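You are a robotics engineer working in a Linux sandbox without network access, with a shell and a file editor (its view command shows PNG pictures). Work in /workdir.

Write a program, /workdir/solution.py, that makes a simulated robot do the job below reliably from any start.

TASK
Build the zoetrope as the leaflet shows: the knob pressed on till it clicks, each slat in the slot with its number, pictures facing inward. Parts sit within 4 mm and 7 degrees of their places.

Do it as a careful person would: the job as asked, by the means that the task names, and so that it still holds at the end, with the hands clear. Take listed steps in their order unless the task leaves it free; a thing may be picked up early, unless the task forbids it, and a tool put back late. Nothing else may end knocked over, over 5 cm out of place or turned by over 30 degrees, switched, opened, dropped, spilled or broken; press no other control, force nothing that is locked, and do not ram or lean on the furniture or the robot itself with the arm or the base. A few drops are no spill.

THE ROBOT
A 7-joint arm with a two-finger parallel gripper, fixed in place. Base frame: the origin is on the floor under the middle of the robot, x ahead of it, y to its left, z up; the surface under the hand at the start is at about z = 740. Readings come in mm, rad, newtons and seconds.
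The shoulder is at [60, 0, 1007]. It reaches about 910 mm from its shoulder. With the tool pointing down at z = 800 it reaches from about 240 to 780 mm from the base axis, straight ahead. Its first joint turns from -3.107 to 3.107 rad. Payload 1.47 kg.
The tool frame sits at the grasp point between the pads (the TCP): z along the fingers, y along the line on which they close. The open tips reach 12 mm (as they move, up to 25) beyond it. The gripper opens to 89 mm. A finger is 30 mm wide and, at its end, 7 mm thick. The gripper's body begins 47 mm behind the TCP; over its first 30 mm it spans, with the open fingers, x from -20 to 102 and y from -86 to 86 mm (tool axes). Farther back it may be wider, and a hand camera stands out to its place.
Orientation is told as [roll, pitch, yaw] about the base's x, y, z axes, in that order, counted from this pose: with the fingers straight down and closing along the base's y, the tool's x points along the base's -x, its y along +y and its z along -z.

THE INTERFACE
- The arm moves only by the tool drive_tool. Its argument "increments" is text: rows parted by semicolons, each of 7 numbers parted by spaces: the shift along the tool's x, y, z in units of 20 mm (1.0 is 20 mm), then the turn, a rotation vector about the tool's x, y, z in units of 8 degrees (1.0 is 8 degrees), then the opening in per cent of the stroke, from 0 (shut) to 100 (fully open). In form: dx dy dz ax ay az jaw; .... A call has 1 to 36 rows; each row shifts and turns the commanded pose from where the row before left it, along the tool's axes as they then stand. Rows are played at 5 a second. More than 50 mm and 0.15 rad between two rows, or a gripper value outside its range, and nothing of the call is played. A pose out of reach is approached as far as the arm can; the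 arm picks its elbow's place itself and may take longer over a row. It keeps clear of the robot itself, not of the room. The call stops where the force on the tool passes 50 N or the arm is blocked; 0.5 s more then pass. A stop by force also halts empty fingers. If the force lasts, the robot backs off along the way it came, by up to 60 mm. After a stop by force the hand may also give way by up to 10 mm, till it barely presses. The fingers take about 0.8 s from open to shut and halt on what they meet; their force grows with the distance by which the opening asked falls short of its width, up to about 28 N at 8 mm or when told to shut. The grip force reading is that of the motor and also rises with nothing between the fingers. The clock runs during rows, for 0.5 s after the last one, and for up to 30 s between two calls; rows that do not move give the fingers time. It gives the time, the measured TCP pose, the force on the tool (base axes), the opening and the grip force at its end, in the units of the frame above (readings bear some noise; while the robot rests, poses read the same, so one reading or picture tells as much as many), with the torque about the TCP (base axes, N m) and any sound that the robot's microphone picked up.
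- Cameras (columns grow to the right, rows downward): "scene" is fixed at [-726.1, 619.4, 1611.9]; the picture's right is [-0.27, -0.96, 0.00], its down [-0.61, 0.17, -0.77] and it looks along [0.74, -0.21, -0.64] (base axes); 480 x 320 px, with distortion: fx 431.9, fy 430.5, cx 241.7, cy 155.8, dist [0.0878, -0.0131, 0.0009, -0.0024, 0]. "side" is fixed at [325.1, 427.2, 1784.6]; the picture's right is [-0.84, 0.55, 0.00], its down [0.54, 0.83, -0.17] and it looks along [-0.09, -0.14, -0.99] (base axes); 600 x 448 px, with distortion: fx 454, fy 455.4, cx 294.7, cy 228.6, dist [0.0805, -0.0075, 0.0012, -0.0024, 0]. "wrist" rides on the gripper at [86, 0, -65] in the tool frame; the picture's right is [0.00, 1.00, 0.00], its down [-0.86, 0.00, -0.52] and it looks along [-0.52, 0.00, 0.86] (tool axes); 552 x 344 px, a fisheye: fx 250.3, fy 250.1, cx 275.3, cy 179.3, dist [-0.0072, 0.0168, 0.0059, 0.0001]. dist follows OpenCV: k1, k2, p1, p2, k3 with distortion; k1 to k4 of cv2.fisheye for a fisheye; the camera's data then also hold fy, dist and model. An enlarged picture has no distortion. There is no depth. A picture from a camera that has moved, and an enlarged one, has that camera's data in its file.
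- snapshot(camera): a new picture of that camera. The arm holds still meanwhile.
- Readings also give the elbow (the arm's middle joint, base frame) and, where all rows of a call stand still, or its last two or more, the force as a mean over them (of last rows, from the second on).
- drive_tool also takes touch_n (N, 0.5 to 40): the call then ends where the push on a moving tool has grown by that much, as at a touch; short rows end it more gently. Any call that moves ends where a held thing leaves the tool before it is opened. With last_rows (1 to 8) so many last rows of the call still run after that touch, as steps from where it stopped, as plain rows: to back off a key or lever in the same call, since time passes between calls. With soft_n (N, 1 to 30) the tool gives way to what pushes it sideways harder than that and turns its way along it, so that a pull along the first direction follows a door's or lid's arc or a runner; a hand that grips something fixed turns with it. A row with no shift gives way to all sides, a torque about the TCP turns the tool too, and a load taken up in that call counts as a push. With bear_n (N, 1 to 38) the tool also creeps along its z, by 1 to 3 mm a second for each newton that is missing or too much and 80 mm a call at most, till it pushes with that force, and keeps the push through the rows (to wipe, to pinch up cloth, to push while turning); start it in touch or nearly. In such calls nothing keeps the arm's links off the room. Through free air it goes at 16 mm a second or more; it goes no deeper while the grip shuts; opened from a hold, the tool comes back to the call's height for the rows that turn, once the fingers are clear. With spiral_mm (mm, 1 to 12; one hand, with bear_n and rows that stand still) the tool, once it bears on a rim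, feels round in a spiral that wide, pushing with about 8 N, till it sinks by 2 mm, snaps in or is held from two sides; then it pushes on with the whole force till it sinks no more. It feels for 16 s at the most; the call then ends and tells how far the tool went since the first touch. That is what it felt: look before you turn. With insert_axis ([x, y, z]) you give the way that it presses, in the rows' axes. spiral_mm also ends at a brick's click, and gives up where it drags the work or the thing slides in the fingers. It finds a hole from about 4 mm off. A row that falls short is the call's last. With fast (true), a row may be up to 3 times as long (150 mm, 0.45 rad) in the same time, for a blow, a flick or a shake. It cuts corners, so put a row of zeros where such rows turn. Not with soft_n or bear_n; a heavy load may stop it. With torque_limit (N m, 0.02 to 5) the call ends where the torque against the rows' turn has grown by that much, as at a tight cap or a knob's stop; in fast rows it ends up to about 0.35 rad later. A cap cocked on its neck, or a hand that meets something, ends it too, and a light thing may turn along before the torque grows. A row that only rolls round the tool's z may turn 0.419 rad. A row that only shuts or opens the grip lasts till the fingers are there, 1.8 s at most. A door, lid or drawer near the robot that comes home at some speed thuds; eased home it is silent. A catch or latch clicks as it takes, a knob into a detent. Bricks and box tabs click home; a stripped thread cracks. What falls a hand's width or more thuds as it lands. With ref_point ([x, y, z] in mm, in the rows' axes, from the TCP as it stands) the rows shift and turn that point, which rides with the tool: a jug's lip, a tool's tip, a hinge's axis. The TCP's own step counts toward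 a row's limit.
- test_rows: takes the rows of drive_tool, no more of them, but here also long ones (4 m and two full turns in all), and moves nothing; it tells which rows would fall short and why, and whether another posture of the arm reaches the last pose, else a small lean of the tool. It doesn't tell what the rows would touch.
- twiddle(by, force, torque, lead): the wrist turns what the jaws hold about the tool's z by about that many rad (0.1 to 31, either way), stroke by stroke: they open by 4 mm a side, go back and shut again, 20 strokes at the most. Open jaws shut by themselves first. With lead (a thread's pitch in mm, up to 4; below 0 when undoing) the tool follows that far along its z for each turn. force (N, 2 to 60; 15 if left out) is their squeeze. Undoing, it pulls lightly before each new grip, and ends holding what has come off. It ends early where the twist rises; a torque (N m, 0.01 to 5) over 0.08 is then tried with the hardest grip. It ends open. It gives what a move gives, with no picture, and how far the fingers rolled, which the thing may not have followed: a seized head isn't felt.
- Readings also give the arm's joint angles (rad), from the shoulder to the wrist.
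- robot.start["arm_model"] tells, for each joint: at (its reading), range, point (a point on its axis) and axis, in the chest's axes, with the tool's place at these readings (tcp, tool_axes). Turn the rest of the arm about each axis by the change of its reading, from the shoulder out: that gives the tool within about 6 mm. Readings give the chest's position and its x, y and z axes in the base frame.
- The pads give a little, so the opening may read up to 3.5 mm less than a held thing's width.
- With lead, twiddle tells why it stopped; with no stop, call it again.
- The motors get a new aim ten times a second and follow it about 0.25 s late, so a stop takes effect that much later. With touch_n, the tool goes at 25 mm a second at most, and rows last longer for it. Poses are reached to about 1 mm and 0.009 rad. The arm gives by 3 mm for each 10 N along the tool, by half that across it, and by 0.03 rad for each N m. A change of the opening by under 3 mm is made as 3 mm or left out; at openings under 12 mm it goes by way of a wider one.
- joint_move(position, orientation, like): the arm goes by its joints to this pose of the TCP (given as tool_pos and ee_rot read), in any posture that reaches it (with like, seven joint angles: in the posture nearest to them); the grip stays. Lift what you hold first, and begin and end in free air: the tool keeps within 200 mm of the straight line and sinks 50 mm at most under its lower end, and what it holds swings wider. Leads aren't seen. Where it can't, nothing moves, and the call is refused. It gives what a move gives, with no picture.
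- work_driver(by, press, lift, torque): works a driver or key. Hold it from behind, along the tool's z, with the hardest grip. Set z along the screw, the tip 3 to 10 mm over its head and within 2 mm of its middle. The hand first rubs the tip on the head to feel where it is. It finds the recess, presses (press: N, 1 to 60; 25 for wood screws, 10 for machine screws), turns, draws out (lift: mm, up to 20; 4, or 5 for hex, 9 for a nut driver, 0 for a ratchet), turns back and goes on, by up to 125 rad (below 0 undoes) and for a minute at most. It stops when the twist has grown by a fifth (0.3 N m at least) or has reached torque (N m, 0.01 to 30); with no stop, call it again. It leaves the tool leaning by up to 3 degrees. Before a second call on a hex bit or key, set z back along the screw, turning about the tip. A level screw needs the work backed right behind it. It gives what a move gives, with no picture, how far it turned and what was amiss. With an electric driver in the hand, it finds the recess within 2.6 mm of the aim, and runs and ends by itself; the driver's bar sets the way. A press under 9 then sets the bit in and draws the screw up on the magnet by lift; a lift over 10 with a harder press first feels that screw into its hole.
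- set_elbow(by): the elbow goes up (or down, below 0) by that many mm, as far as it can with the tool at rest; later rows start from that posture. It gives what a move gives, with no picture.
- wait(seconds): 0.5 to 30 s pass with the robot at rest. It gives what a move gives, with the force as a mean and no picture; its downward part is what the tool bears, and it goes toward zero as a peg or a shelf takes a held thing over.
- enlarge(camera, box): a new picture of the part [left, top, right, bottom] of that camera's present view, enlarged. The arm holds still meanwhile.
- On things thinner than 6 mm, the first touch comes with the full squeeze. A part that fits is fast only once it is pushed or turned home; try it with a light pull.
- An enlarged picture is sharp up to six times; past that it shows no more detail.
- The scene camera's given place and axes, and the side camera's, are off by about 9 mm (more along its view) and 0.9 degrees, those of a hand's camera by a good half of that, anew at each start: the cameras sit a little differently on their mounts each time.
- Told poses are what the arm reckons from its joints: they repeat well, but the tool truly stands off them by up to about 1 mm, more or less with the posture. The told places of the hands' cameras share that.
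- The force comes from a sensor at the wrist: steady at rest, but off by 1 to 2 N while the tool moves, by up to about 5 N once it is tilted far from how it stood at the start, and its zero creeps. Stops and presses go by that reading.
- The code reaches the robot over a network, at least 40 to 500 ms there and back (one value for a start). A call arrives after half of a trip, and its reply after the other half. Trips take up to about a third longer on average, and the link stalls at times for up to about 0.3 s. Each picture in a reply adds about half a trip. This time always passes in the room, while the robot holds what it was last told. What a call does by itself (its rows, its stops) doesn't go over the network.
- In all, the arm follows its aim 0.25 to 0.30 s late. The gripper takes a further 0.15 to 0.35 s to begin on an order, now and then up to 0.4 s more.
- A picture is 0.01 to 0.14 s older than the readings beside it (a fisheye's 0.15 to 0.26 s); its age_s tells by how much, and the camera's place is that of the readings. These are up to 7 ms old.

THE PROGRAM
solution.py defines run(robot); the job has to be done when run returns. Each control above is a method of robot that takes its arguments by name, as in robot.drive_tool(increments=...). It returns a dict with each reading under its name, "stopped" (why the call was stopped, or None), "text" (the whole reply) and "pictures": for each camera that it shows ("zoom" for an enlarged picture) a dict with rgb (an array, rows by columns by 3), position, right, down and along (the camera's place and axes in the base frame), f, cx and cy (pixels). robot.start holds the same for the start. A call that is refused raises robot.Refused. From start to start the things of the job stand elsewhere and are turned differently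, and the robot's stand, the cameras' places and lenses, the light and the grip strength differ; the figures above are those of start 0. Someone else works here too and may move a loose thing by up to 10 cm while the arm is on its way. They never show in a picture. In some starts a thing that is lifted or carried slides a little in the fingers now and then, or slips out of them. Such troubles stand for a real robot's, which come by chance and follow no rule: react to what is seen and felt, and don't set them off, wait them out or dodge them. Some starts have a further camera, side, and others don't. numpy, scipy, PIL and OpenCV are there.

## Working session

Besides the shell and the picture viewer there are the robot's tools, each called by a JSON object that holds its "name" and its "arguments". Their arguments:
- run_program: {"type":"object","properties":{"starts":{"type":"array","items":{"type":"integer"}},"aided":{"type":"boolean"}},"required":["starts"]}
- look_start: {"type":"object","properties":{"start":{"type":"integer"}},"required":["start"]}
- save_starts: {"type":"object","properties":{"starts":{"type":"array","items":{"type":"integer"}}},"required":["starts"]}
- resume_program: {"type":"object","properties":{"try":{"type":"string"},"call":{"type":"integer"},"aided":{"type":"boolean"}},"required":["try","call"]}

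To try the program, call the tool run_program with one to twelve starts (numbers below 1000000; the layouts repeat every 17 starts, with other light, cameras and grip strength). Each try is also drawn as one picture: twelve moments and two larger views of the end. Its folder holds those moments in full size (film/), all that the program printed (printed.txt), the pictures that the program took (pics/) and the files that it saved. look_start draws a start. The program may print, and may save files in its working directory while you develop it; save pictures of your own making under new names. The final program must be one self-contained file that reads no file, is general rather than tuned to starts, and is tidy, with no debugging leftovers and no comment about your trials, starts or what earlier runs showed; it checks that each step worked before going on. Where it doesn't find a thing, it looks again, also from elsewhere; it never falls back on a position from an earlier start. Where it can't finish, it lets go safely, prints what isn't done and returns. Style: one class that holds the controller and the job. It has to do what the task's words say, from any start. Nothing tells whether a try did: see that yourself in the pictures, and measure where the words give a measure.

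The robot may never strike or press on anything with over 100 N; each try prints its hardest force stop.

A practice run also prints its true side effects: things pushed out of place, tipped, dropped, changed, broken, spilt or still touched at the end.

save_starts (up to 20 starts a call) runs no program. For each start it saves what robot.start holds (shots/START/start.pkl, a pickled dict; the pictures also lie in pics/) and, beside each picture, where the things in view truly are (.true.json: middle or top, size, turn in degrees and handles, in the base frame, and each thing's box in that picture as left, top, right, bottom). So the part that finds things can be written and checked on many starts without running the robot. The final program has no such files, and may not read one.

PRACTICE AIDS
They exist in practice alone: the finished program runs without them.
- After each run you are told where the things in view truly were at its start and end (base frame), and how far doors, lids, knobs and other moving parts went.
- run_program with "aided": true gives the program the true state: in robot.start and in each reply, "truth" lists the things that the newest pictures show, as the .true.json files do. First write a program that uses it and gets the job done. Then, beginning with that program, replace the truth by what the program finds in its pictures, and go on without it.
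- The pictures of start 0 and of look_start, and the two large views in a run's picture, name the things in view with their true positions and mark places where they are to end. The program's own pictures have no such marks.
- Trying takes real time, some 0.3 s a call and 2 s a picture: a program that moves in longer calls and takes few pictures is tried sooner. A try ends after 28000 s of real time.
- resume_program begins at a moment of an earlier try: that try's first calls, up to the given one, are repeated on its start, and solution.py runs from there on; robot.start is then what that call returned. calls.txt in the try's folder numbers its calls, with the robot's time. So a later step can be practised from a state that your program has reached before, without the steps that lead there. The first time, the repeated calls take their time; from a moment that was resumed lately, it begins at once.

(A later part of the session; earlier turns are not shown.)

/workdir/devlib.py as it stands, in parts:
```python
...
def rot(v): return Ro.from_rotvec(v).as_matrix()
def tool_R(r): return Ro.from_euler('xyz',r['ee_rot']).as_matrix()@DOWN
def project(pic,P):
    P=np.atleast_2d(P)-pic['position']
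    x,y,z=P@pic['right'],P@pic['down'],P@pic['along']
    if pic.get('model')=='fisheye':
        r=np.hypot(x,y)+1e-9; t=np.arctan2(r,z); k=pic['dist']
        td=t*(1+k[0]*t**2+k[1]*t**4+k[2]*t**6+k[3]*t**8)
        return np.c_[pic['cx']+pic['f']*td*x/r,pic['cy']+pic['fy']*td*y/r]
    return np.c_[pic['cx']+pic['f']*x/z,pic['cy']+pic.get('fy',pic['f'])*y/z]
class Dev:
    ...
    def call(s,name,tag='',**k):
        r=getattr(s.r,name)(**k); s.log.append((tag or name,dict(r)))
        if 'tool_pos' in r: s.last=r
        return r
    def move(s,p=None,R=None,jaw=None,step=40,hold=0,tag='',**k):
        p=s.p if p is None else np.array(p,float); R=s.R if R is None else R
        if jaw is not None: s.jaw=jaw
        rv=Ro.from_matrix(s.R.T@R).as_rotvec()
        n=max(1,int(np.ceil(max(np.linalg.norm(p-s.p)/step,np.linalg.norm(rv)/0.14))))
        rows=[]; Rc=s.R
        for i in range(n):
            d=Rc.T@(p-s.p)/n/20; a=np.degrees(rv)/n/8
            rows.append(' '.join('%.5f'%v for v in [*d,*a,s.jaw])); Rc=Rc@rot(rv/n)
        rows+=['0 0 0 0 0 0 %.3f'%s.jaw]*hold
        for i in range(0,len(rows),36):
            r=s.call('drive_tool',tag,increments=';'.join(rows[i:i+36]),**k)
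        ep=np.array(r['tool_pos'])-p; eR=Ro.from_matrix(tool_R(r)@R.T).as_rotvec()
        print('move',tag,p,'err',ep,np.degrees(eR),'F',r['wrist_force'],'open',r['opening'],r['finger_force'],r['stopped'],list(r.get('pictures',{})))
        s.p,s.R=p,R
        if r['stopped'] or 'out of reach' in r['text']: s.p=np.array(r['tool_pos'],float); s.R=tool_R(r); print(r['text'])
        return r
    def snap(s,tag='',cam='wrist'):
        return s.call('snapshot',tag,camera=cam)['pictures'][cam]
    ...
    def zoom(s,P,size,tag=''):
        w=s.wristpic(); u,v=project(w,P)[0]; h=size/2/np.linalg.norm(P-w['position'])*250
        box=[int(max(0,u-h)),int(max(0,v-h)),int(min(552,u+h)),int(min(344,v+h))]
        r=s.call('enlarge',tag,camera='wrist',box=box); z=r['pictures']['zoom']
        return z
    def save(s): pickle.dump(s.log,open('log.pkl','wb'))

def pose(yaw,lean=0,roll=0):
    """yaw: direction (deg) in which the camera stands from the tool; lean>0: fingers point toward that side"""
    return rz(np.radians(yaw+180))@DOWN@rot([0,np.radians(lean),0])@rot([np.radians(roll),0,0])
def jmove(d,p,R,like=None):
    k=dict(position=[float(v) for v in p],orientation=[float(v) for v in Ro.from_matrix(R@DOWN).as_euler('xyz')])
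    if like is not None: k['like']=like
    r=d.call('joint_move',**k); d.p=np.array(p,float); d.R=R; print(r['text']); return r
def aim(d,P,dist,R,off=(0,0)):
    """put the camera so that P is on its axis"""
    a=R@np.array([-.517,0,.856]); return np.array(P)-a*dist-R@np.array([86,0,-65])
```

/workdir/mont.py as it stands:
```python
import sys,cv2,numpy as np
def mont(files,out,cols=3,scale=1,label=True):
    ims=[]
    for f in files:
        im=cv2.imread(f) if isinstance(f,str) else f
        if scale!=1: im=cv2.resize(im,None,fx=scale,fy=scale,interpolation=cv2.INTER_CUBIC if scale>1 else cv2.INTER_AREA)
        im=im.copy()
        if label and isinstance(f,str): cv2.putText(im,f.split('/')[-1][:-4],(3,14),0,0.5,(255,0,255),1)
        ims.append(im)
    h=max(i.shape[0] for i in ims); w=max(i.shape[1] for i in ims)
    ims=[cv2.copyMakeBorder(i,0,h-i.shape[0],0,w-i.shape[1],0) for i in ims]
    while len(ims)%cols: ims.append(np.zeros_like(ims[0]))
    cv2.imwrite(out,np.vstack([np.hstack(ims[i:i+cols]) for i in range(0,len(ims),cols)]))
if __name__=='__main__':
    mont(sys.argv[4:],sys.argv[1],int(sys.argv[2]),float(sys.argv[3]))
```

```bash
cd /workdir; R=runs/005_start8; python3 mont.py v/m.png 6 0.5 $(ls $R/pics/*zoom*.png | head -12); python3 - <<E
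import pickle,numpy as np,cv2
from devlib import *
from scipy.ndimage import map_coordinates,gaussian_filter
from scipy.optimize import least_squares
L=pickle.load(open('$R/log.pkl','rb'))
def circ(c,r,n=90):
    a=np.linspace(0,2*np.pi,n,endpoint=False); return c+r*np.c_[np.cos(a),np.sin(a),0*a]
c=np.array([287.2,252.5,759.])
for t,r in L:
    if 'tool_pos' in r: last=r
    z=r.get('pictures',{}).get('zoom')
    if z is None: continue
    im=gaussian_filter(z['rgb'].astype(float).mean(2),1.2)
    x=np.r_[c,4.3]
    for w in ([40,20,8,4] if t=='a' else [12,8,4,3]):
        def pts(x): return np.vstack([project(z,circ(x[:3],11)),project(z,circ(x[:3],x[3]))])
        p=pts(x); tg=np.vstack([np.roll(q,-1,0)-np.roll(q,1,0) for q in (p[:90],p[90:])]); n=np.c_[tg[:,1],-tg[:,0]]; n/=np.linalg.norm(n,axis=1)[:,None]
        s=np.arange(-w,w+.1,.5); q=p[:,None]+s[None,:,None]*n[:,None]
        g=np.abs(np.gradient(map_coordinates(im,[q[...,1],q[...,0]],order=3),axis=1)); k=g[:,1:-1].argmax(1)+1; i=np.arange(len(k))
        d=s[k]+.5*.5*(g[i,k-1]-g[i,k+1])/(g[i,k-1]-2*g[i,k]+g[i,k+1]-1e-9)
        e=p+n*np.clip(d,-w,w)[:,None]
        o=least_squares(lambda x:((pts(x)-e)*n).sum(1),x,loss='cauchy',f_scale=.5); x=o.x
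    c=x[:3]; Rt=tool_R(last)
    print(t,x,'via tool pos',x[:3]-z['position']+last['tool_pos']+Rt@[85.45,0,-64.9],'res %.2f'%np.median(abs(o.fun)),'mean',z['rgb'].mean((0,1)))
E
```

```text
a [291.92 251.59 770.58   4.32] via tool pos [292.   251.78 770.46] res 0.20 mean [125.79 130.01 114.67]
wait [292.88 251.54 770.37   4.32] via tool pos [293.03 251.46 770.47] res 0.22 mean [127.28 130.25 114.69]
wait [292.9  251.53 770.46   4.32] via tool pos [293.04 251.45 770.46] res 0.24 mean [118.18 120.96 106.4 ]
x [292.89 251.53 770.46   4.32] via tool pos [293.03 251.46 770.46] res 0.24 mean [145.8  149.16 131.57]
x [292.9  251.53 770.47   4.32] via tool pos [293.05 251.46 770.47] res 0.23 mean [129.7  132.71 116.88]
x [292.89 251.53 770.46   4.32] via tool pos [293.03 251.46 770.46] res 0.24 mean [131.59 134.65 118.62]
x [293.2  251.67 770.65   4.32] via tool pos [293.34 251.39 770.54] res 0.22 mean [132.83 135.65 119.2 ]
x [293.42 251.33 770.44   4.32] via tool pos [293.46 251.45 770.44] res 0.22 mean [127.99 130.3  114.3 ]
y [293.28 251.51 770.45   4.32] via tool pos [293.22 251.64 770.45] res 0.22 mean [127.1  129.93 114.11]
y [293.27 251.51 770.45   4.32] via tool pos [293.21 251.64 770.45] res 0.22 mean [123.51 126.26 110.85]
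y [293.27 251.51 770.45   4.32] via tool pos [293.22 251.64 770.45] res 0.22 mean [139.2  142.28 125.1 ]
y [292.96 251.74 770.53   4.32] via tool pos [293.   251.57 770.53] res 0.21 mean [144.34 147.81 130.23]
y [292.97 251.57 770.42   4.32] via tool pos [292.91 251.5  770.32] res 0.23 mean [128.84 131.7  115.76]
z [293.07 251.65 770.55   4.32] via tool pos [292.92 251.57 770.45] res 0.21 mean [132.98 136.38 120.09]
z [293.08 251.66 770.56   4.32] via tool pos [292.92 251.59 770.46] res 0.21 mean [122.72 125.87 110.73]
z [293.2  251.62 770.67   4.32] via tool pos [293.14 251.75 770.57] res 0.22 mean [136.68 140.18 123.62]
back [293.07 251.4  770.3    4.32] via tool pos [292.91 251.52 770.6 ] res 0.21 mean [138.48 142.33 125.52]
back [292.87 251.54 770.32   4.32] via tool pos [292.89 251.73 770.32] res 0.23 mean [129.61 132.77 116.83]
back [293.02 251.63 770.45   4.32] via tool pos [293.04 251.72 770.45] res 0.21 mean [133.23 136.27 119.91]
back [293.13 251.62 770.64   4.32] via tool pos [293.05 251.51 770.44] res 0.22 mean [129.2  132.51 116.68]
back [293.16 251.62 770.66   4.32] via tool pos [292.87 251.61 770.46] res 0.21 mean [131.84 134.8  118.64]
```

View /workdir/v/m.png

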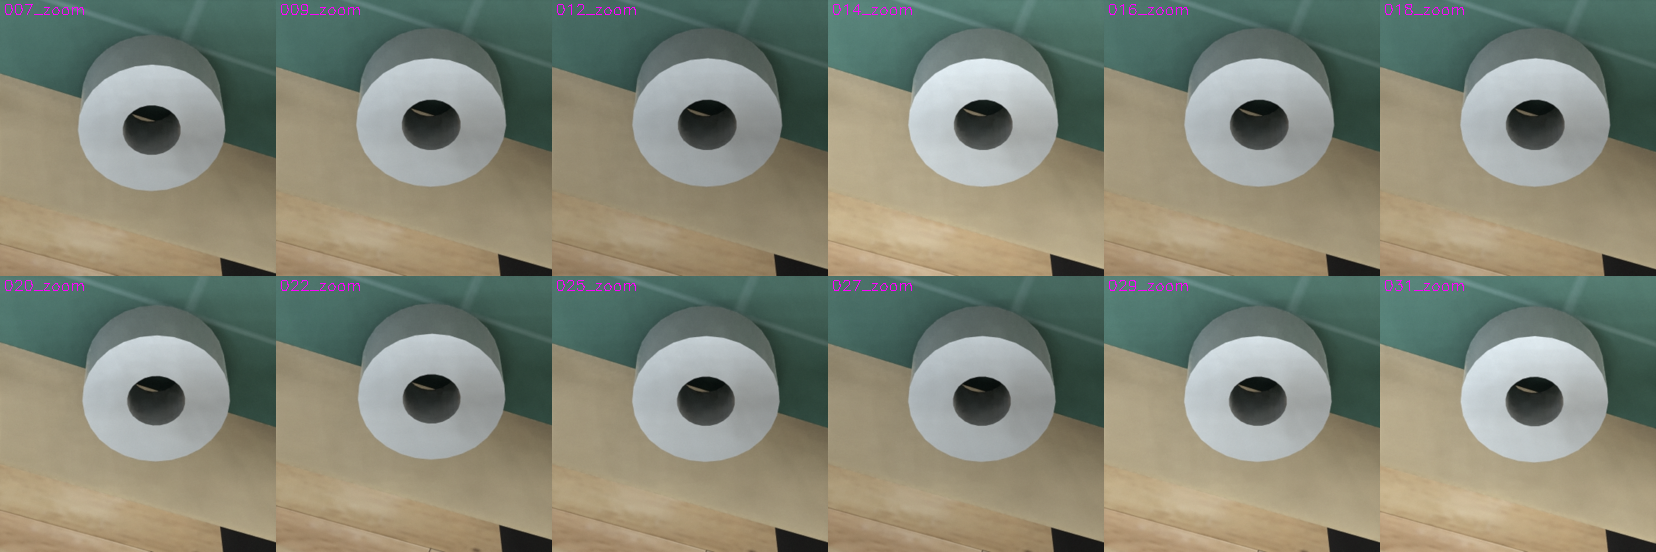

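```bash
cd /workdir
sed -i "s/        print('move',tag/        if VERB: print('move',tag/; s/^DOWN=/VERB=False\nDOWN=/; s/d.R=R; print(r\['text'\]); return r/d.R=R; return r/" devlib.py
cat devlib.py > solution.py; cat >> solution.py <<'E'
def run(robot):
    d=Dev(robot)
    T={t['name']:t for t in robot.start['truth']}
    jmove(d,[400,100,1000],pose(0),[0.3,0,0,1.9,0,1.3,0.3])
    def view(P,dist,R,size,tag,high=940):
        p=aim(d,P,dist,R)
        d.move([d.p[0],d.p[1],max(high,d.p[2])]); d.move([p[0],p[1],max(high,p[2])],R); d.move(p,hold=3)
        if size: d.zoom(np.array(P,float),size,tag)
    C=np.array(T['hub weight']['centre'],float)+[0,0,5]
    for y,l,di in [(40,0,170),(40,25,170),(40,-15,170),(120,0,170),(120,20,220),(-40,0,170),(-40,20,220),(180,0,170),(40,0,280),(-100,0,200)]:
        view(C,di,pose(y,l),75,'cal')
    d.move([d.p[0],d.p[1],940]); d.move([330,150,880],pose(20,25),hold=3)
    for j in [100,60,30,10,0,100]:
        d.move(jaw=j,hold=5); d.snap('jaw%d'%j)
        d.call('enlarge','fing%d'%j,camera='wrist',box=[110,130,440,344] if j>50 else [200,180,350,330])
    d.call('enlarge','fingL',camera='wrist',box=[70,210,200,340]); d.call('enlarge','fingR',camera='wrist',box=[360,210,490,340])
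    B=np.array([495,65,749.])
    for y,l in [(90,0),(170,-25),(-90,10)]:
        view(B+[0,0,50],260,pose(y,l),170,'base',980); d.zoom(B+[0,0,100],50,'tip'); d.zoom(B+[0,0,25],60,'boss')
    P=np.array([495,345,749.])
    view(P+[0,0,20],300,pose(30,31),230,'tt',980)
    view(P+[-85,0,20],160,pose(30,31),60,'slot_top')
    view(P+[-85,0,20],160,pose(90,0),60,'slot_along')
    view(P+[-85,0,20],160,pose(0,0),60,'slot_in')
    view(P+[0,-85,20],160,pose(-90,-20),60,'slot_out'); d.zoom(P+[0,0,20],70,'hub')
    K=np.array([288,183,760.])
    view(K,200,pose(0,-25),70,'knob'); view(K,170,pose(90,0),70,'knob')
    H=np.array([330,-45,760.])
    view(H,230,pose(90,0),80,'holder',980); view(H,230,pose(160,-10),80,'holder',980)
    d.move([d.p[0],d.p[1],980]); d.move([520,65,980],pose(170,-5),hold=3); d.snap('leaf')
    d.move([560,65,960],pose(170,-15),hold=3); d.snap('leaf')
    for b in [[130,110,230,210],[190,110,290,210],[250,110,350,210],[320,110,420,210],[130,170,230,270],[190,170,290,270],[250,170,350,270],[320,170,420,270]]: d.call('enlarge','leafz',camera='wrist',box=b)
    d.save()
E
```

```text
(no output)
```

{"name": "run_program", "arguments": {"starts": [8], "aided": true}}

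```text
start 8: the program ran to its end; ended at 157 s after 131 calls; force stops 0; side effects: none; picture: runs/006_start8/film.png
truly, at the start (base frame, mm): thrust collar middle [284.0, 251.0, 754.0], turned 58.0 degrees; ball bearing middle [605.0, 174.0, 753.0], turned -81.0 degrees; hub weight middle [305.0, 336.0, 754.0], turned 88.0 degrees; spacer sleeve middle [282.0, 116.0, 756.0], turned 6.0 degrees; slotted turntable middle [495.0, 345.0, 763.0], turned -90.0 degrees; picture slat one middle [440.0, -109.0, 789.0], turned -90.0 degrees; picture slat two middle [550.0, -173.0, 789.0], turned -90.0 degrees; picture slat three middle [330.0, -45.0, 789.0], turned -90.0 degrees; picture slat four middle [440.0, -237.0, 789.0], turned -90.0 degrees; picture slat five middle [330.0, -173.0, 789.0], turned -90.0 degrees; picture slat six middle [550.0, -45.0, 789.0], turned -90.0 degrees; picture slat seven middle [550.0, -237.0, 789.0], turned -90.0 degrees; picture slat eight middle [330.0, -237.0, 789.0], turned -90.0 degrees; picture slat nine middle [440.0, -45.0, 789.0], turned -90.0 degrees; picture slat ten middle [330.0, -109.0, 789.0], turned -90.0 degrees; picture slat eleven middle [550.0, -109.0, 789.0], turned -90.0 degrees
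truly, at the end (base frame, mm): thrust collar middle [284.0, 251.0, 754.0], turned 58.0 degrees; ball bearing middle [605.0, 174.0, 753.0], turned -81.0 degrees; hub weight middle [305.0, 336.0, 754.0], turned 88.0 degrees; spacer sleeve middle [282.0, 116.0, 756.0], turned 6.0 degrees; slotted turntable middle [495.0, 345.0, 763.0], turned -90.0 degrees; picture slat one middle [440.0, -109.0, 789.0], turned -90.0 degrees; picture slat two middle [550.0, -173.0, 789.0], turned -90.0 degrees; picture slat three middle [330.0, -45.0, 789.0], turned -90.0 degrees; picture slat four middle [440.0, -237.0, 789.0], turned -90.0 degrees; picture slat five middle [330.0, -173.0, 789.0], turned -90.0 degrees; picture slat six middle [550.0, -45.0, 789.0], turned -90.0 degrees; picture slat seven middle [550.0, -237.0, 789.0], turned -90.0 degrees; picture slat eight middle [330.0, -237.0, 789.0], turned -90.0 degrees; picture slat nine middle [440.0, -45.0, 789.0], turned -90.0 degrees; picture slat ten middle [330.0, -109.0, 789.0], turned -90.0 degrees; picture slat eleven middle [550.0, -109.0, 789.0], turned -90.0 degrees
ch, approached as far as the arm can: row 13 (row 13: the arm would meet the robot's body; short by 0.0 mm and 0.052 rad)
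joints allow a turn about the tool's z of: [0.0, -6.283]
chest position: [0.1, -0.2, 1006.9]
chest axes: [[1.0, 0.0, 0.0], [0.0, 1.0, 0.0], [0.0, 0.0, 1.0]]
t: 97.3
tool_pos: [465.8, 55.8, 978.3]
ee_rot: [-0.104, 0.023, 1.105]
wrist_force: [-0.2, -0.2, -0.1]
ft_torque: [0.03, -0.02, 0.01]
opening: 88.7
finger_force: 0.1
joint angles: [2.37, -1.895, -0.714, 2.145, -1.538, 2.494, -3.056]
elbow: [292.0, -178.2, 950.9]
out of reach, approached as far as the arm can: row 11 (row 11: joint 7 at its end (1 is at the shoulder); short by 6.0 mm and 0.105 rad)
joints allow a turn about the tool's z of: [6.109, 0.0]
chest position: [0.1, -0.2, 1006.9]
chest axes: [[1.0, 0.0001, 0.0], [-0.0001, 1.0, 0.0], [0.0, 0.0, 1.0]]
t: 98.1
tool_pos: [466.5, 53.9, 977.1]
ee_rot: [-0.106, 0.023, 1.103]
wrist_force: [0.1, 0.3, -0.2]
ft_torque: [-0.05, 0.02, 0.0]
opening: 88.7
finger_force: 0.1
joint angles: [2.361, -1.895, -0.719, 2.149, -1.541, 2.491, -3.061]
elbow: [291.0, -179.2, 951.0]
out of reach, approached as far as the arm can: row 1 (row 1: joint 7 at its end (1 is at the shoulder); short by 33.0 mm and 0.0 rad)
joints allow a turn about the tool's z of: [6.109, 0.0]
chest position: [0.1, -0.2, 1006.9]
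chest axes: [[1.0, 0.0, 0.0], [0.0, 1.0, 0.0], [0.0, 0.0, 1.0]]
t: 100.0
tool_pos: [465.8, 54.8, 978.8]
ee_rot: [-0.103, 0.031, 1.112]
wrist_force: [0.1, 0.4, -0.3]
ft_torque: [-0.06, 0.01, -0.01]
opening: 88.7
finger_force: 0.0
joint angles: [2.393, -1.906, -0.696, 2.14, -1.55, 2.522, -3.063]
elbow: [295.1, -173.0, 949.0]
out of reach, approached as far as the arm can: row 1 (row 1: joint 7 at its end (1 is at the shoulder); short by 14.0 mm and 0.122 rad)
joints allow a turn about the tool's z of: [6.109, 0.0]
chest position: [0.1, -0.2, 1006.9]
chest axes: [[1.0, 0.0, 0.0], [0.0, 1.0, 0.0], [0.0, 0.0, 1.0]]
t: 104.9
tool_pos: [449.0, 324.8, 965.6]
ee_rot: [-0.183, 0.089, 1.466]
wrist_force: [0.2, 0.1, 0.2]
ft_torque: [-0.02, 0.05, -0.02]
opening: 88.7
finger_force: 0.0
joint angles: [2.896, -1.532, -1.058, 1.845, -1.576, 2.164, -3.06]
elbow: [354.0, -26.9, 1043.9]
out of reach, approached as far as the arm can: row 4 (row 4: joint 7 at its end (1 is at the shoulder); short by 5.0 mm and 0.14 rad)
joints allow a turn about the tool's z of: [6.109, 0.0]
chest position: [0.1, -0.2, 1006.9]
chest axes: [[1.0, 0.0, 0.0], [0.0, 1.0, 0.0], [0.0, 0.0, 1.0]]
```

```bash
cd /workdir; cat > tags.py <<'E'
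import sys,pickle,cv2,re
from mont import mont
def pics(run,pat):
    L=pickle.load(open(run+'/log.pkl','rb')); out=[]; last=None
    for t,r in L:
        if 'tool_pos' in r: last=r
        for c,z in r.get('pictures',{}).items():
            if re.fullmatch(pat,t): out.append((t,z,last))
    return out
if __name__=='__main__':
    ims=[]
    for t,z,l in pics(sys.argv[1],sys.argv[2]):
        im=z['rgb'][:,:,::-1].copy(); cv2.putText(im,t,(3,20),0,0.7,(255,0,255),2); ims.append(im)
    mont(ims,'v/m.png',int(sys.argv[3]),float(sys.argv[4]))
E
python3 tags.py runs/006_start8 'fing.*|base|tip|boss|tt|slot.*|hub|knob|holder' 6 0.58
```

```text
(no output)
```

View /workdir/v/m.png

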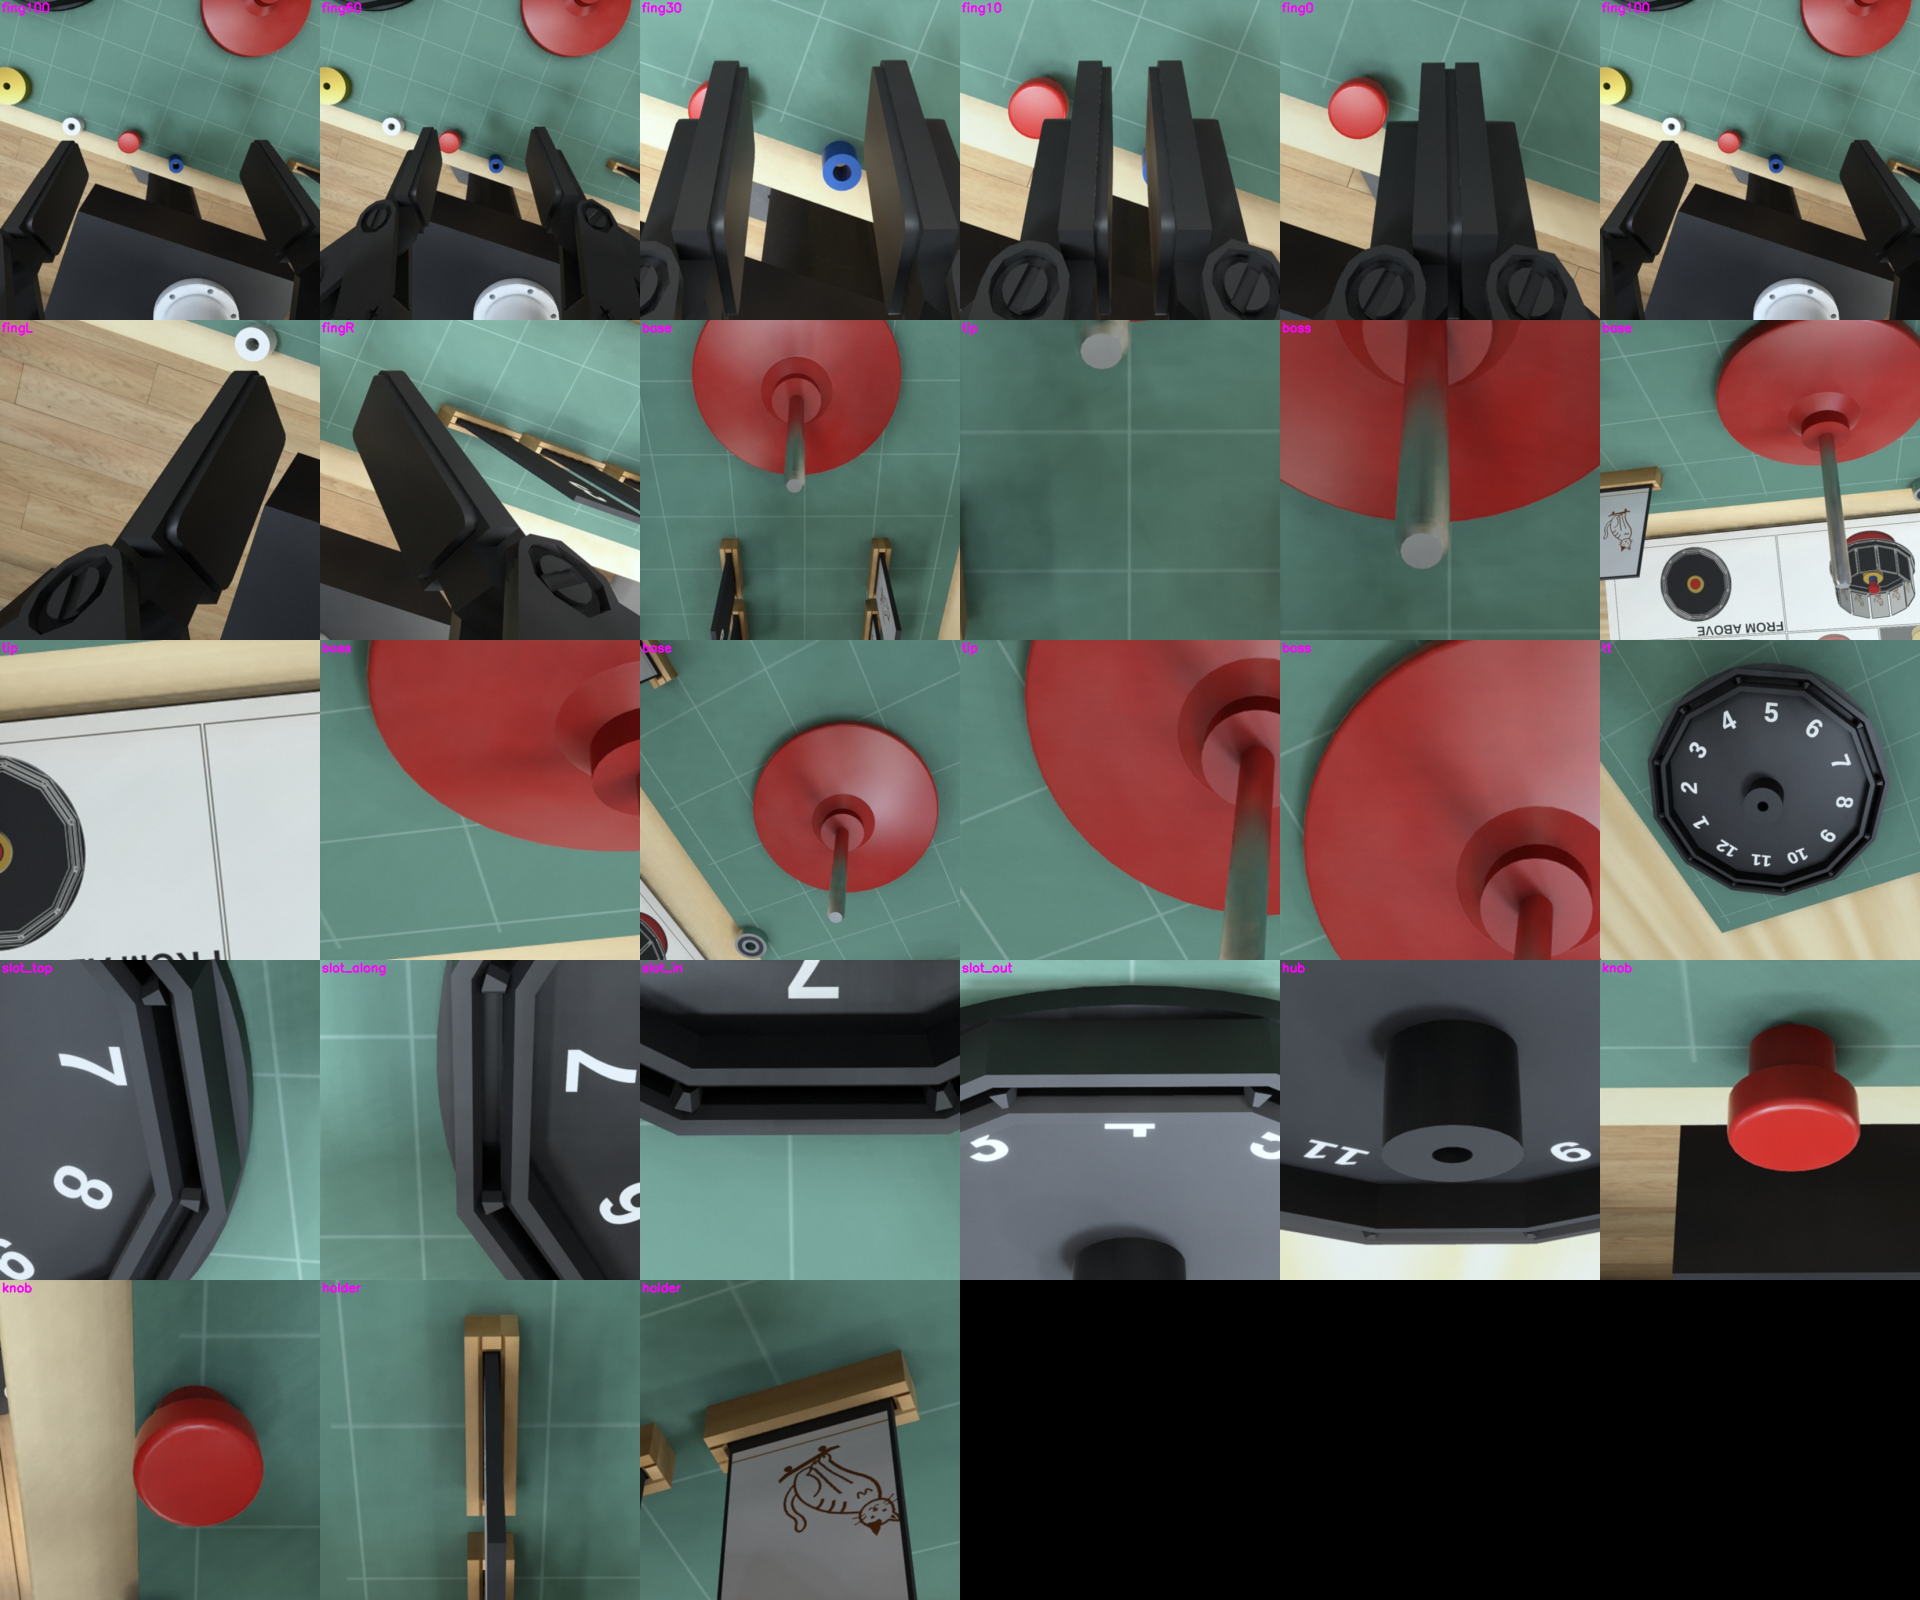

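```bash
cd /workdir; cat > geo.py <<'E'
import pickle,numpy as np,cv2
from devlib import *
from tags import pics
from scipy.ndimage import map_coordinates,gaussian_filter
from scipy.optimize import least_squares
def circ(c,r,n=90,a0=0,a1=2*np.pi):
    a=np.linspace(a0,a1,n,endpoint=False); return np.asarray(c)+r*np.c_[np.cos(a),np.sin(a),0*a]
def corr(z,h):
    """h: shift (camera axes) and rotation (camera axes)"""
    C=np.c_[z['right'],z['down'],z['along']]; U,_,V=np.linalg.svd(C); C=U@V
    C2=C@rot(h[3:]/100); o=dict(z); o.update(position=z['position']+C@h[:3],right=C2[:,0],down=C2[:,1],along=C2[:,2]); return o
def smooth(z,s=1.2): return gaussian_filter(z['rgb'].astype(float),(s,s,0))
def edges(im,p,n,w):
    s=np.arange(-w,w+.1,.5); q=p[:,None]+s[None,:,None]*n[:,None]
    pr=np.stack([map_coordinates(im[...,c],[q[...,1],q[...,0]],order=1,mode='nearest') for c in range(3)],-1)
    g=np.linalg.norm(pr[:,2:]-pr[:,:-2],axis=2); g=gaussian_filter(g,(0,1)); s=s[1:-1]
    k=g[:,1:-1].argmax(1)+1; i=np.arange(len(k))
    d=s[k]+.5*np.clip(.5*(g[i,k-1]-g[i,k+1])/(g[i,k-1]-2*g[i,k]+g[i,k+1]-1e-9),-1,1)
    return p+n*d[:,None],g[i,k]
def normals(z,P,T):
    p=project(z,P); t=project(z,P+T*.01)-p; t/=np.linalg.norm(t,axis=1)[:,None]; return p,np.c_[t[:,1],-t[:,0]]
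def ray(z,uv):
    uv=np.atleast_2d(uv); return z['along']+np.outer((uv[:,0]-z['cx'])/z['f'],z['right'])+np.outer((uv[:,1]-z['cy'])/z['f'],z['down'])
def onplane(z,uv,h):
    r=ray(z,uv); return z['position']+r*((h-z['position'][2])/r[:,2])[:,None]
def tri(obs):
    A=np.zeros((3,3)); b=np.zeros(3)
    for z,uv in obs:
        r=ray(z,uv)[0]; r/=np.linalg.norm(r); M=np.eye(3)-np.outer(r,r); A+=M; b+=M@z['position']
    return np.linalg.solve(A,b)
def draw(z,curves,scale=2,gain=1):
    im=cv2.resize(np.clip((z['rgb'][:,:,::-1]/255.)**(1/gain)*255,0,255).astype(np.uint8),None,fx=scale,fy=scale,interpolation=cv2.INTER_CUBIC)
    for P in curves:
        for u,v in project(z,P):
            if abs(u)<1e4 and abs(v)<1e4: cv2.circle(im,(int((u+.5)*scale),int((v+.5)*scale)),1,(255,0,255),-1)
    return im
E
cat > cal8.py <<'E'
from geo import *
V=pics('runs/006_start8','cal')
ims=[smooth(z) for t,z,l in V]
x=np.r_[305,336,759,22,4.3,0,0,-14.,0,0,0]
a=np.linspace(0,2*np.pi,90,endpoint=False); T=np.c_[-np.sin(a),np.cos(a),0*a]; T=np.vstack([T,T])
def P(x): return np.vstack([circ(x[:3],x[3]),circ(x[:3],x[4])])
for w in [30,20,12,6,4,3]:
    E=[]
    for (t,z,l),im in zip(V,ims):
        p,n=normals(corr(z,x[5:]),P(x),T); e,g=edges(im,p,n,w); E.append((e,n))
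    def res(x): return np.concatenate([((project(corr(z,x[5:]),P(x))-e)*n).sum(1) for (t,z,l),(e,n) in zip(V,E)])
    o=least_squares(res,x,loss='soft_l1',f_scale=1); x=o.x; print(w,x,np.median(abs(o.fun)))
print([np.median(abs(f)).round(2) for f in o.fun.reshape(len(V),-1)])
for (t,z,l),(e,n) in zip(V,E):
    o=least_squares(lambda c:((project(corr(z,x[5:]),P(np.r_[c,x[3:]]))-e)*n).sum(1),x[:3],loss='soft_l1'); print(o.x-x[:3],np.median(abs(o.fun)).round(2),l['joint angles'])
np.save('h8.npy',x[5:])
E
python3 cal8.py; python3 tags.py runs/006_start8 'leaf.*' 4 0.85
```

```text
30 [304.54 335.75 758.39  20.72   2.71  -0.69  -1.1   14.27  -1.34  -0.01 -19.65] 8.55859713024812
20 [304.21 335.22 759.1   21.65   3.55  -0.77   0.01  14.3   -1.53  -0.35 -11.16] 2.994734423645729
12 [304.1  335.12 759.35  22.32   4.28  -1.35   0.64  13.28  -1.44  -0.42  -0.86] 0.69857480435116
6 [304.08 335.1  759.33  22.1    4.32  -1.46   0.69  14.38  -1.42  -0.4    0.41] 0.49891794193164374
4 [304.08 335.1  759.34  22.1    4.32  -1.46   0.69  14.37  -1.42  -0.39   0.39] 0.49040883390997747
3 [304.08 335.1  759.34  22.1    4.32  -1.46   0.69  14.37  -1.42  -0.39   0.39] 0.49205473387056636
[np.float64(1.2), np.float64(0.33), np.float64(1.06), np.float64(1.41), np.float64(0.42), np.float64(0.66), np.float64(0.86), np.float64(0.2), np.float64(0.27), np.float64(0.36)]
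[-0.16  0.14  0.18] 0.11 [0.497, 0.033, 0.442, 2.41, -0.024, 0.7, 0.264]
[0.07 0.04 0.18] 0.09 [0.314, -0.23, 0.738, 2.88, 0.035, 0.024, 0.34]
[0.05 0.37 0.33] 0.11 [0.518, 0.284, 0.407, 2.077, -0.061, 1.059, 0.264]
[0.21 0.23 0.19] 0.14 [0.511, 0.033, 0.433, 2.412, -0.021, 0.702, -1.136]
[ 0.06 -0.09 -0.13] 0.11 [0.524, -0.127, 0.244, 2.47, 0.529, 0.785, -1.707]
[ 0.05 -0.12 -0.01] 0.09 [-0.028, 0.042, 0.963, 2.417, -0.058, 0.7, 1.679]
[-0.15 -0.1  -0.09] 0.14 [-0.466, -0.134, 1.578, 2.304, -0.253, 0.935, 1.965]
[ 0.15  0.11 -0.32] 0.09 [-0.808, -0.499, 1.738, 2.286, 0.506, 0.949, 3.0]
[0.04 0.09 0.09] 0.07 [-0.195, 0.096, 1.129, 2.093, -0.094, 1.004, 0.284]
[ 0.06  0.01 -0.12] 0.09 [-0.48, -0.41, 1.375, 2.424, 0.538, 0.871, 2.258]
```

View /workdir/v/m.png

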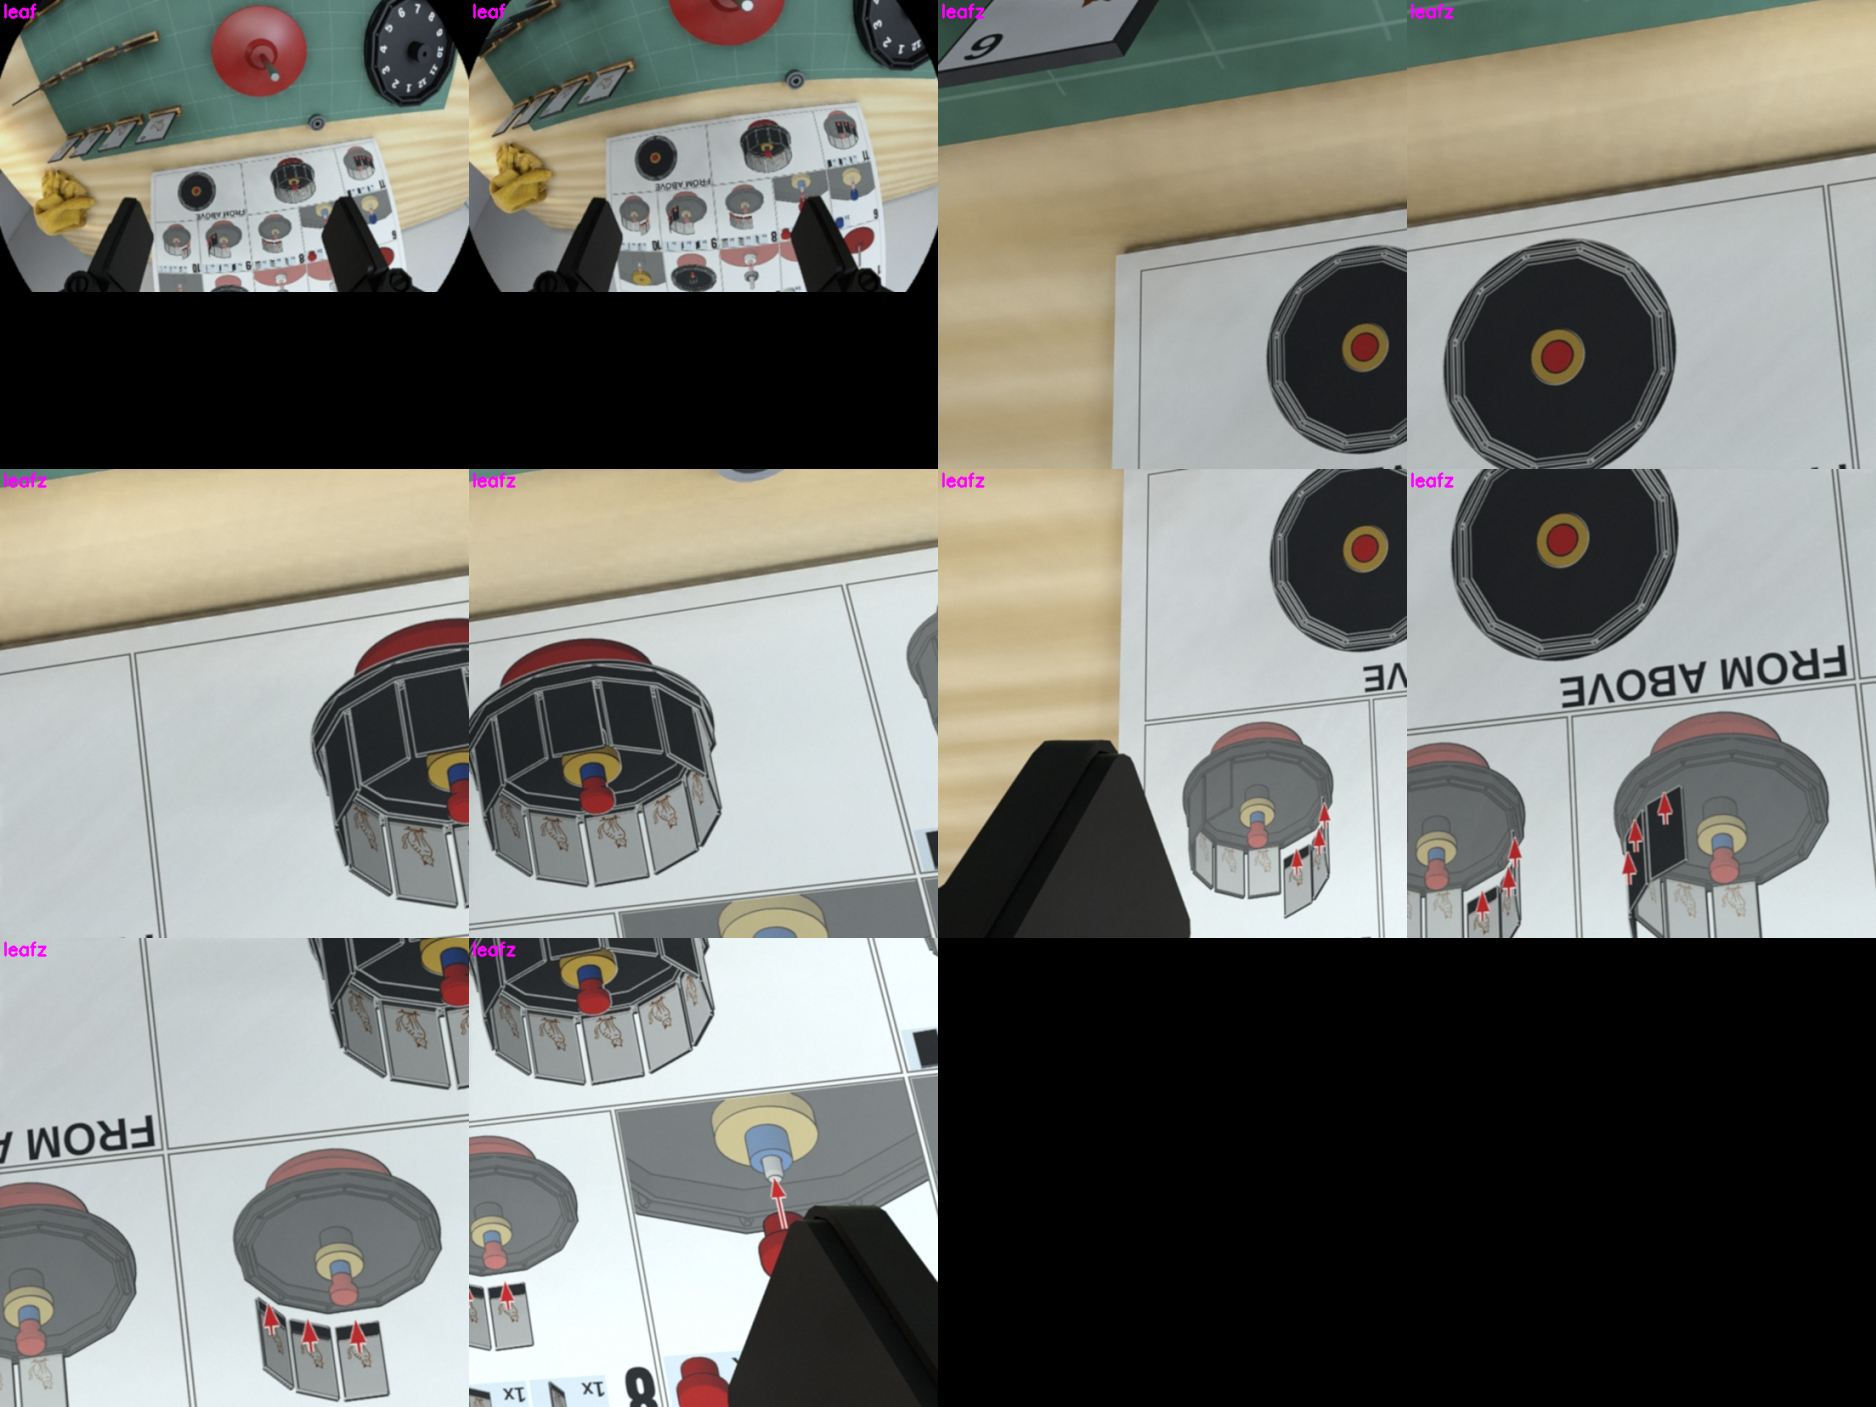

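```bash
cd /workdir; cat >> geo.py <<'E'
def fitcurves(views,fun,x,ws=(8,4,3),fs=.7,sm=1.0):
    """fun(x,z)->(P,T)"""
    x=np.array(x,float); ims=[smooth(z,sm) for z in views]
    for w in ws:
        E=[]; x0=x.copy()
        for z,im in zip(views,ims):
            P,T=fun(x,z); p,n=normals(z,P,T); e,g=edges(im,p,n,w); ok=(p>3).all(1)&(p<548).all(1)&(g>.5); E.append((e,n,ok))
        def res(x): return np.concatenate([(((project(z,fun(x,z)[0])-e)*n).sum(1))[ok] for z,(e,n,ok) in zip(views,E)]+[(x-x0)*.02])
        o=least_squares(res,x,loss='cauchy',f_scale=fs); x=o.x
    return x,np.median(abs(o.fun))
def ring(c,r,n=90,a0=0,a1=2*np.pi):
    a=np.linspace(a0,a1,n,endpoint=False); return np.asarray(c)+r*np.c_[np.cos(a),np.sin(a),0*a],np.c_[-np.sin(a),np.cos(a),0*a]
def seg(a,b,n=20):
    a=np.array(a,float);b=np.array(b,float); t=(np.arange(n)+.5)/n; return a+np.outer(t,b-a),np.tile((b-a)/np.linalg.norm(b-a),(n,1))
def cat(L): return np.vstack([l[0] for l in L]),np.vstack([l[1] for l in L])
def facing(z,c): v=z['position']-c; return np.arctan2(v[1],v[0])
E
cat > m1.py <<'E'
from geo import *
from mont import mont
h=np.load('h8.npy')
G=lambda pat:[corr(z,h) for t,z,l in pics('runs/006_start8',pat)]
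B=G('base'); A=G('base|tip|boss')
tip=tri([(B[0],(266,284)),(B[1],(417,457)),(B[2],(338,478))]); print(tip)
x,r=fitcurves([A[0],A[1],A[2],A[3],A[6]],lambda x,z:ring(x[:3],x[3]),[*tip,3],(8,5,3)); print('tip',x,r); c=x[:2]; tipx=x
bo=tri([(B[0],(270,137)),(B[1],(390,193)),(B[2],(348,328))]); print(bo)
x,r=fitcurves(A,lambda x,z:ring(x[:3],x[3]),[*c,bo[2],13],(12,8,5,3)); print('boss',x,r); bx=x
def far(x,z): f=facing(z,np.r_[c,0]); return ring(x[:3],x[3],60,f+1.9,f+2*np.pi-1.9)
def near(x,z): f=facing(z,np.r_[c,0]); return ring(x[:3],x[3],60,f-1.2,f+1.2)
x,r=fitcurves(A,far,[*c,757,60],(20,12,8,5,3)); print('far rim',x,r); fx=x
x,r=fitcurves(A,near,[*c,749,60],(20,12,8,5,3)); print('near rim',x,r)
def sides(x,z):
    f=facing(z,np.r_[c,0]); d=np.hypot(*(z['position'][:2]-c)); al=np.arccos(4/d)
    return cat([seg([*(c+x[0]*np.array([np.cos(f+s*al),np.sin(f+s*al)])),785],[*(c+x[0]*np.array([np.cos(f+s*al),np.sin(f+s*al)])),tipx[2]-4],40) for s in (1,-1)])
xs,r=fitcurves(A,sides,[4.],(5,3)); print('spindle r',xs,r)
ims=[draw(z,[circ(tipx[:3],tipx[3],20),circ(bx[:3],bx[3],30),circ(fx[:3],fx[3]),circ([*c,749],60),circ([*c,tipx[2]-2],4,20),sides(xs,z)[0]],1) for z in [A[0],A[2],A[3],A[6]]]
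K=G('knob'); kt=tri([(K[0],(333,362)),(K[1],(342,332))]); print('knob top',kt)
ims+=[draw(z,[circ(kt,12,40),circ(kt-[0,0,2],14,40),circ([*kt[:2],749],10,40),circ(kt-[0,0,10],14,40)],1,1.5) for z in K]
mont(ims,'v/m.png',3,1.1)
E
python3 m1.py
```

```text
[489.03  99.17 865.45]
tip [488.99  99.   865.76   3.01] 0.36467509501443024
[489.19  98.89 779.05]
boss [489.23  98.72 782.55  13.06] 0.5581033478459209
far rim [489.41  98.66 759.21  59.5 ] 0.39013858798987955
near rim [490.17  98.57 758.03  59.64] 0.6187327909952716
spindle r [3.85] 1.1671641665192138
knob top [291.08 179.95 776.26]
```

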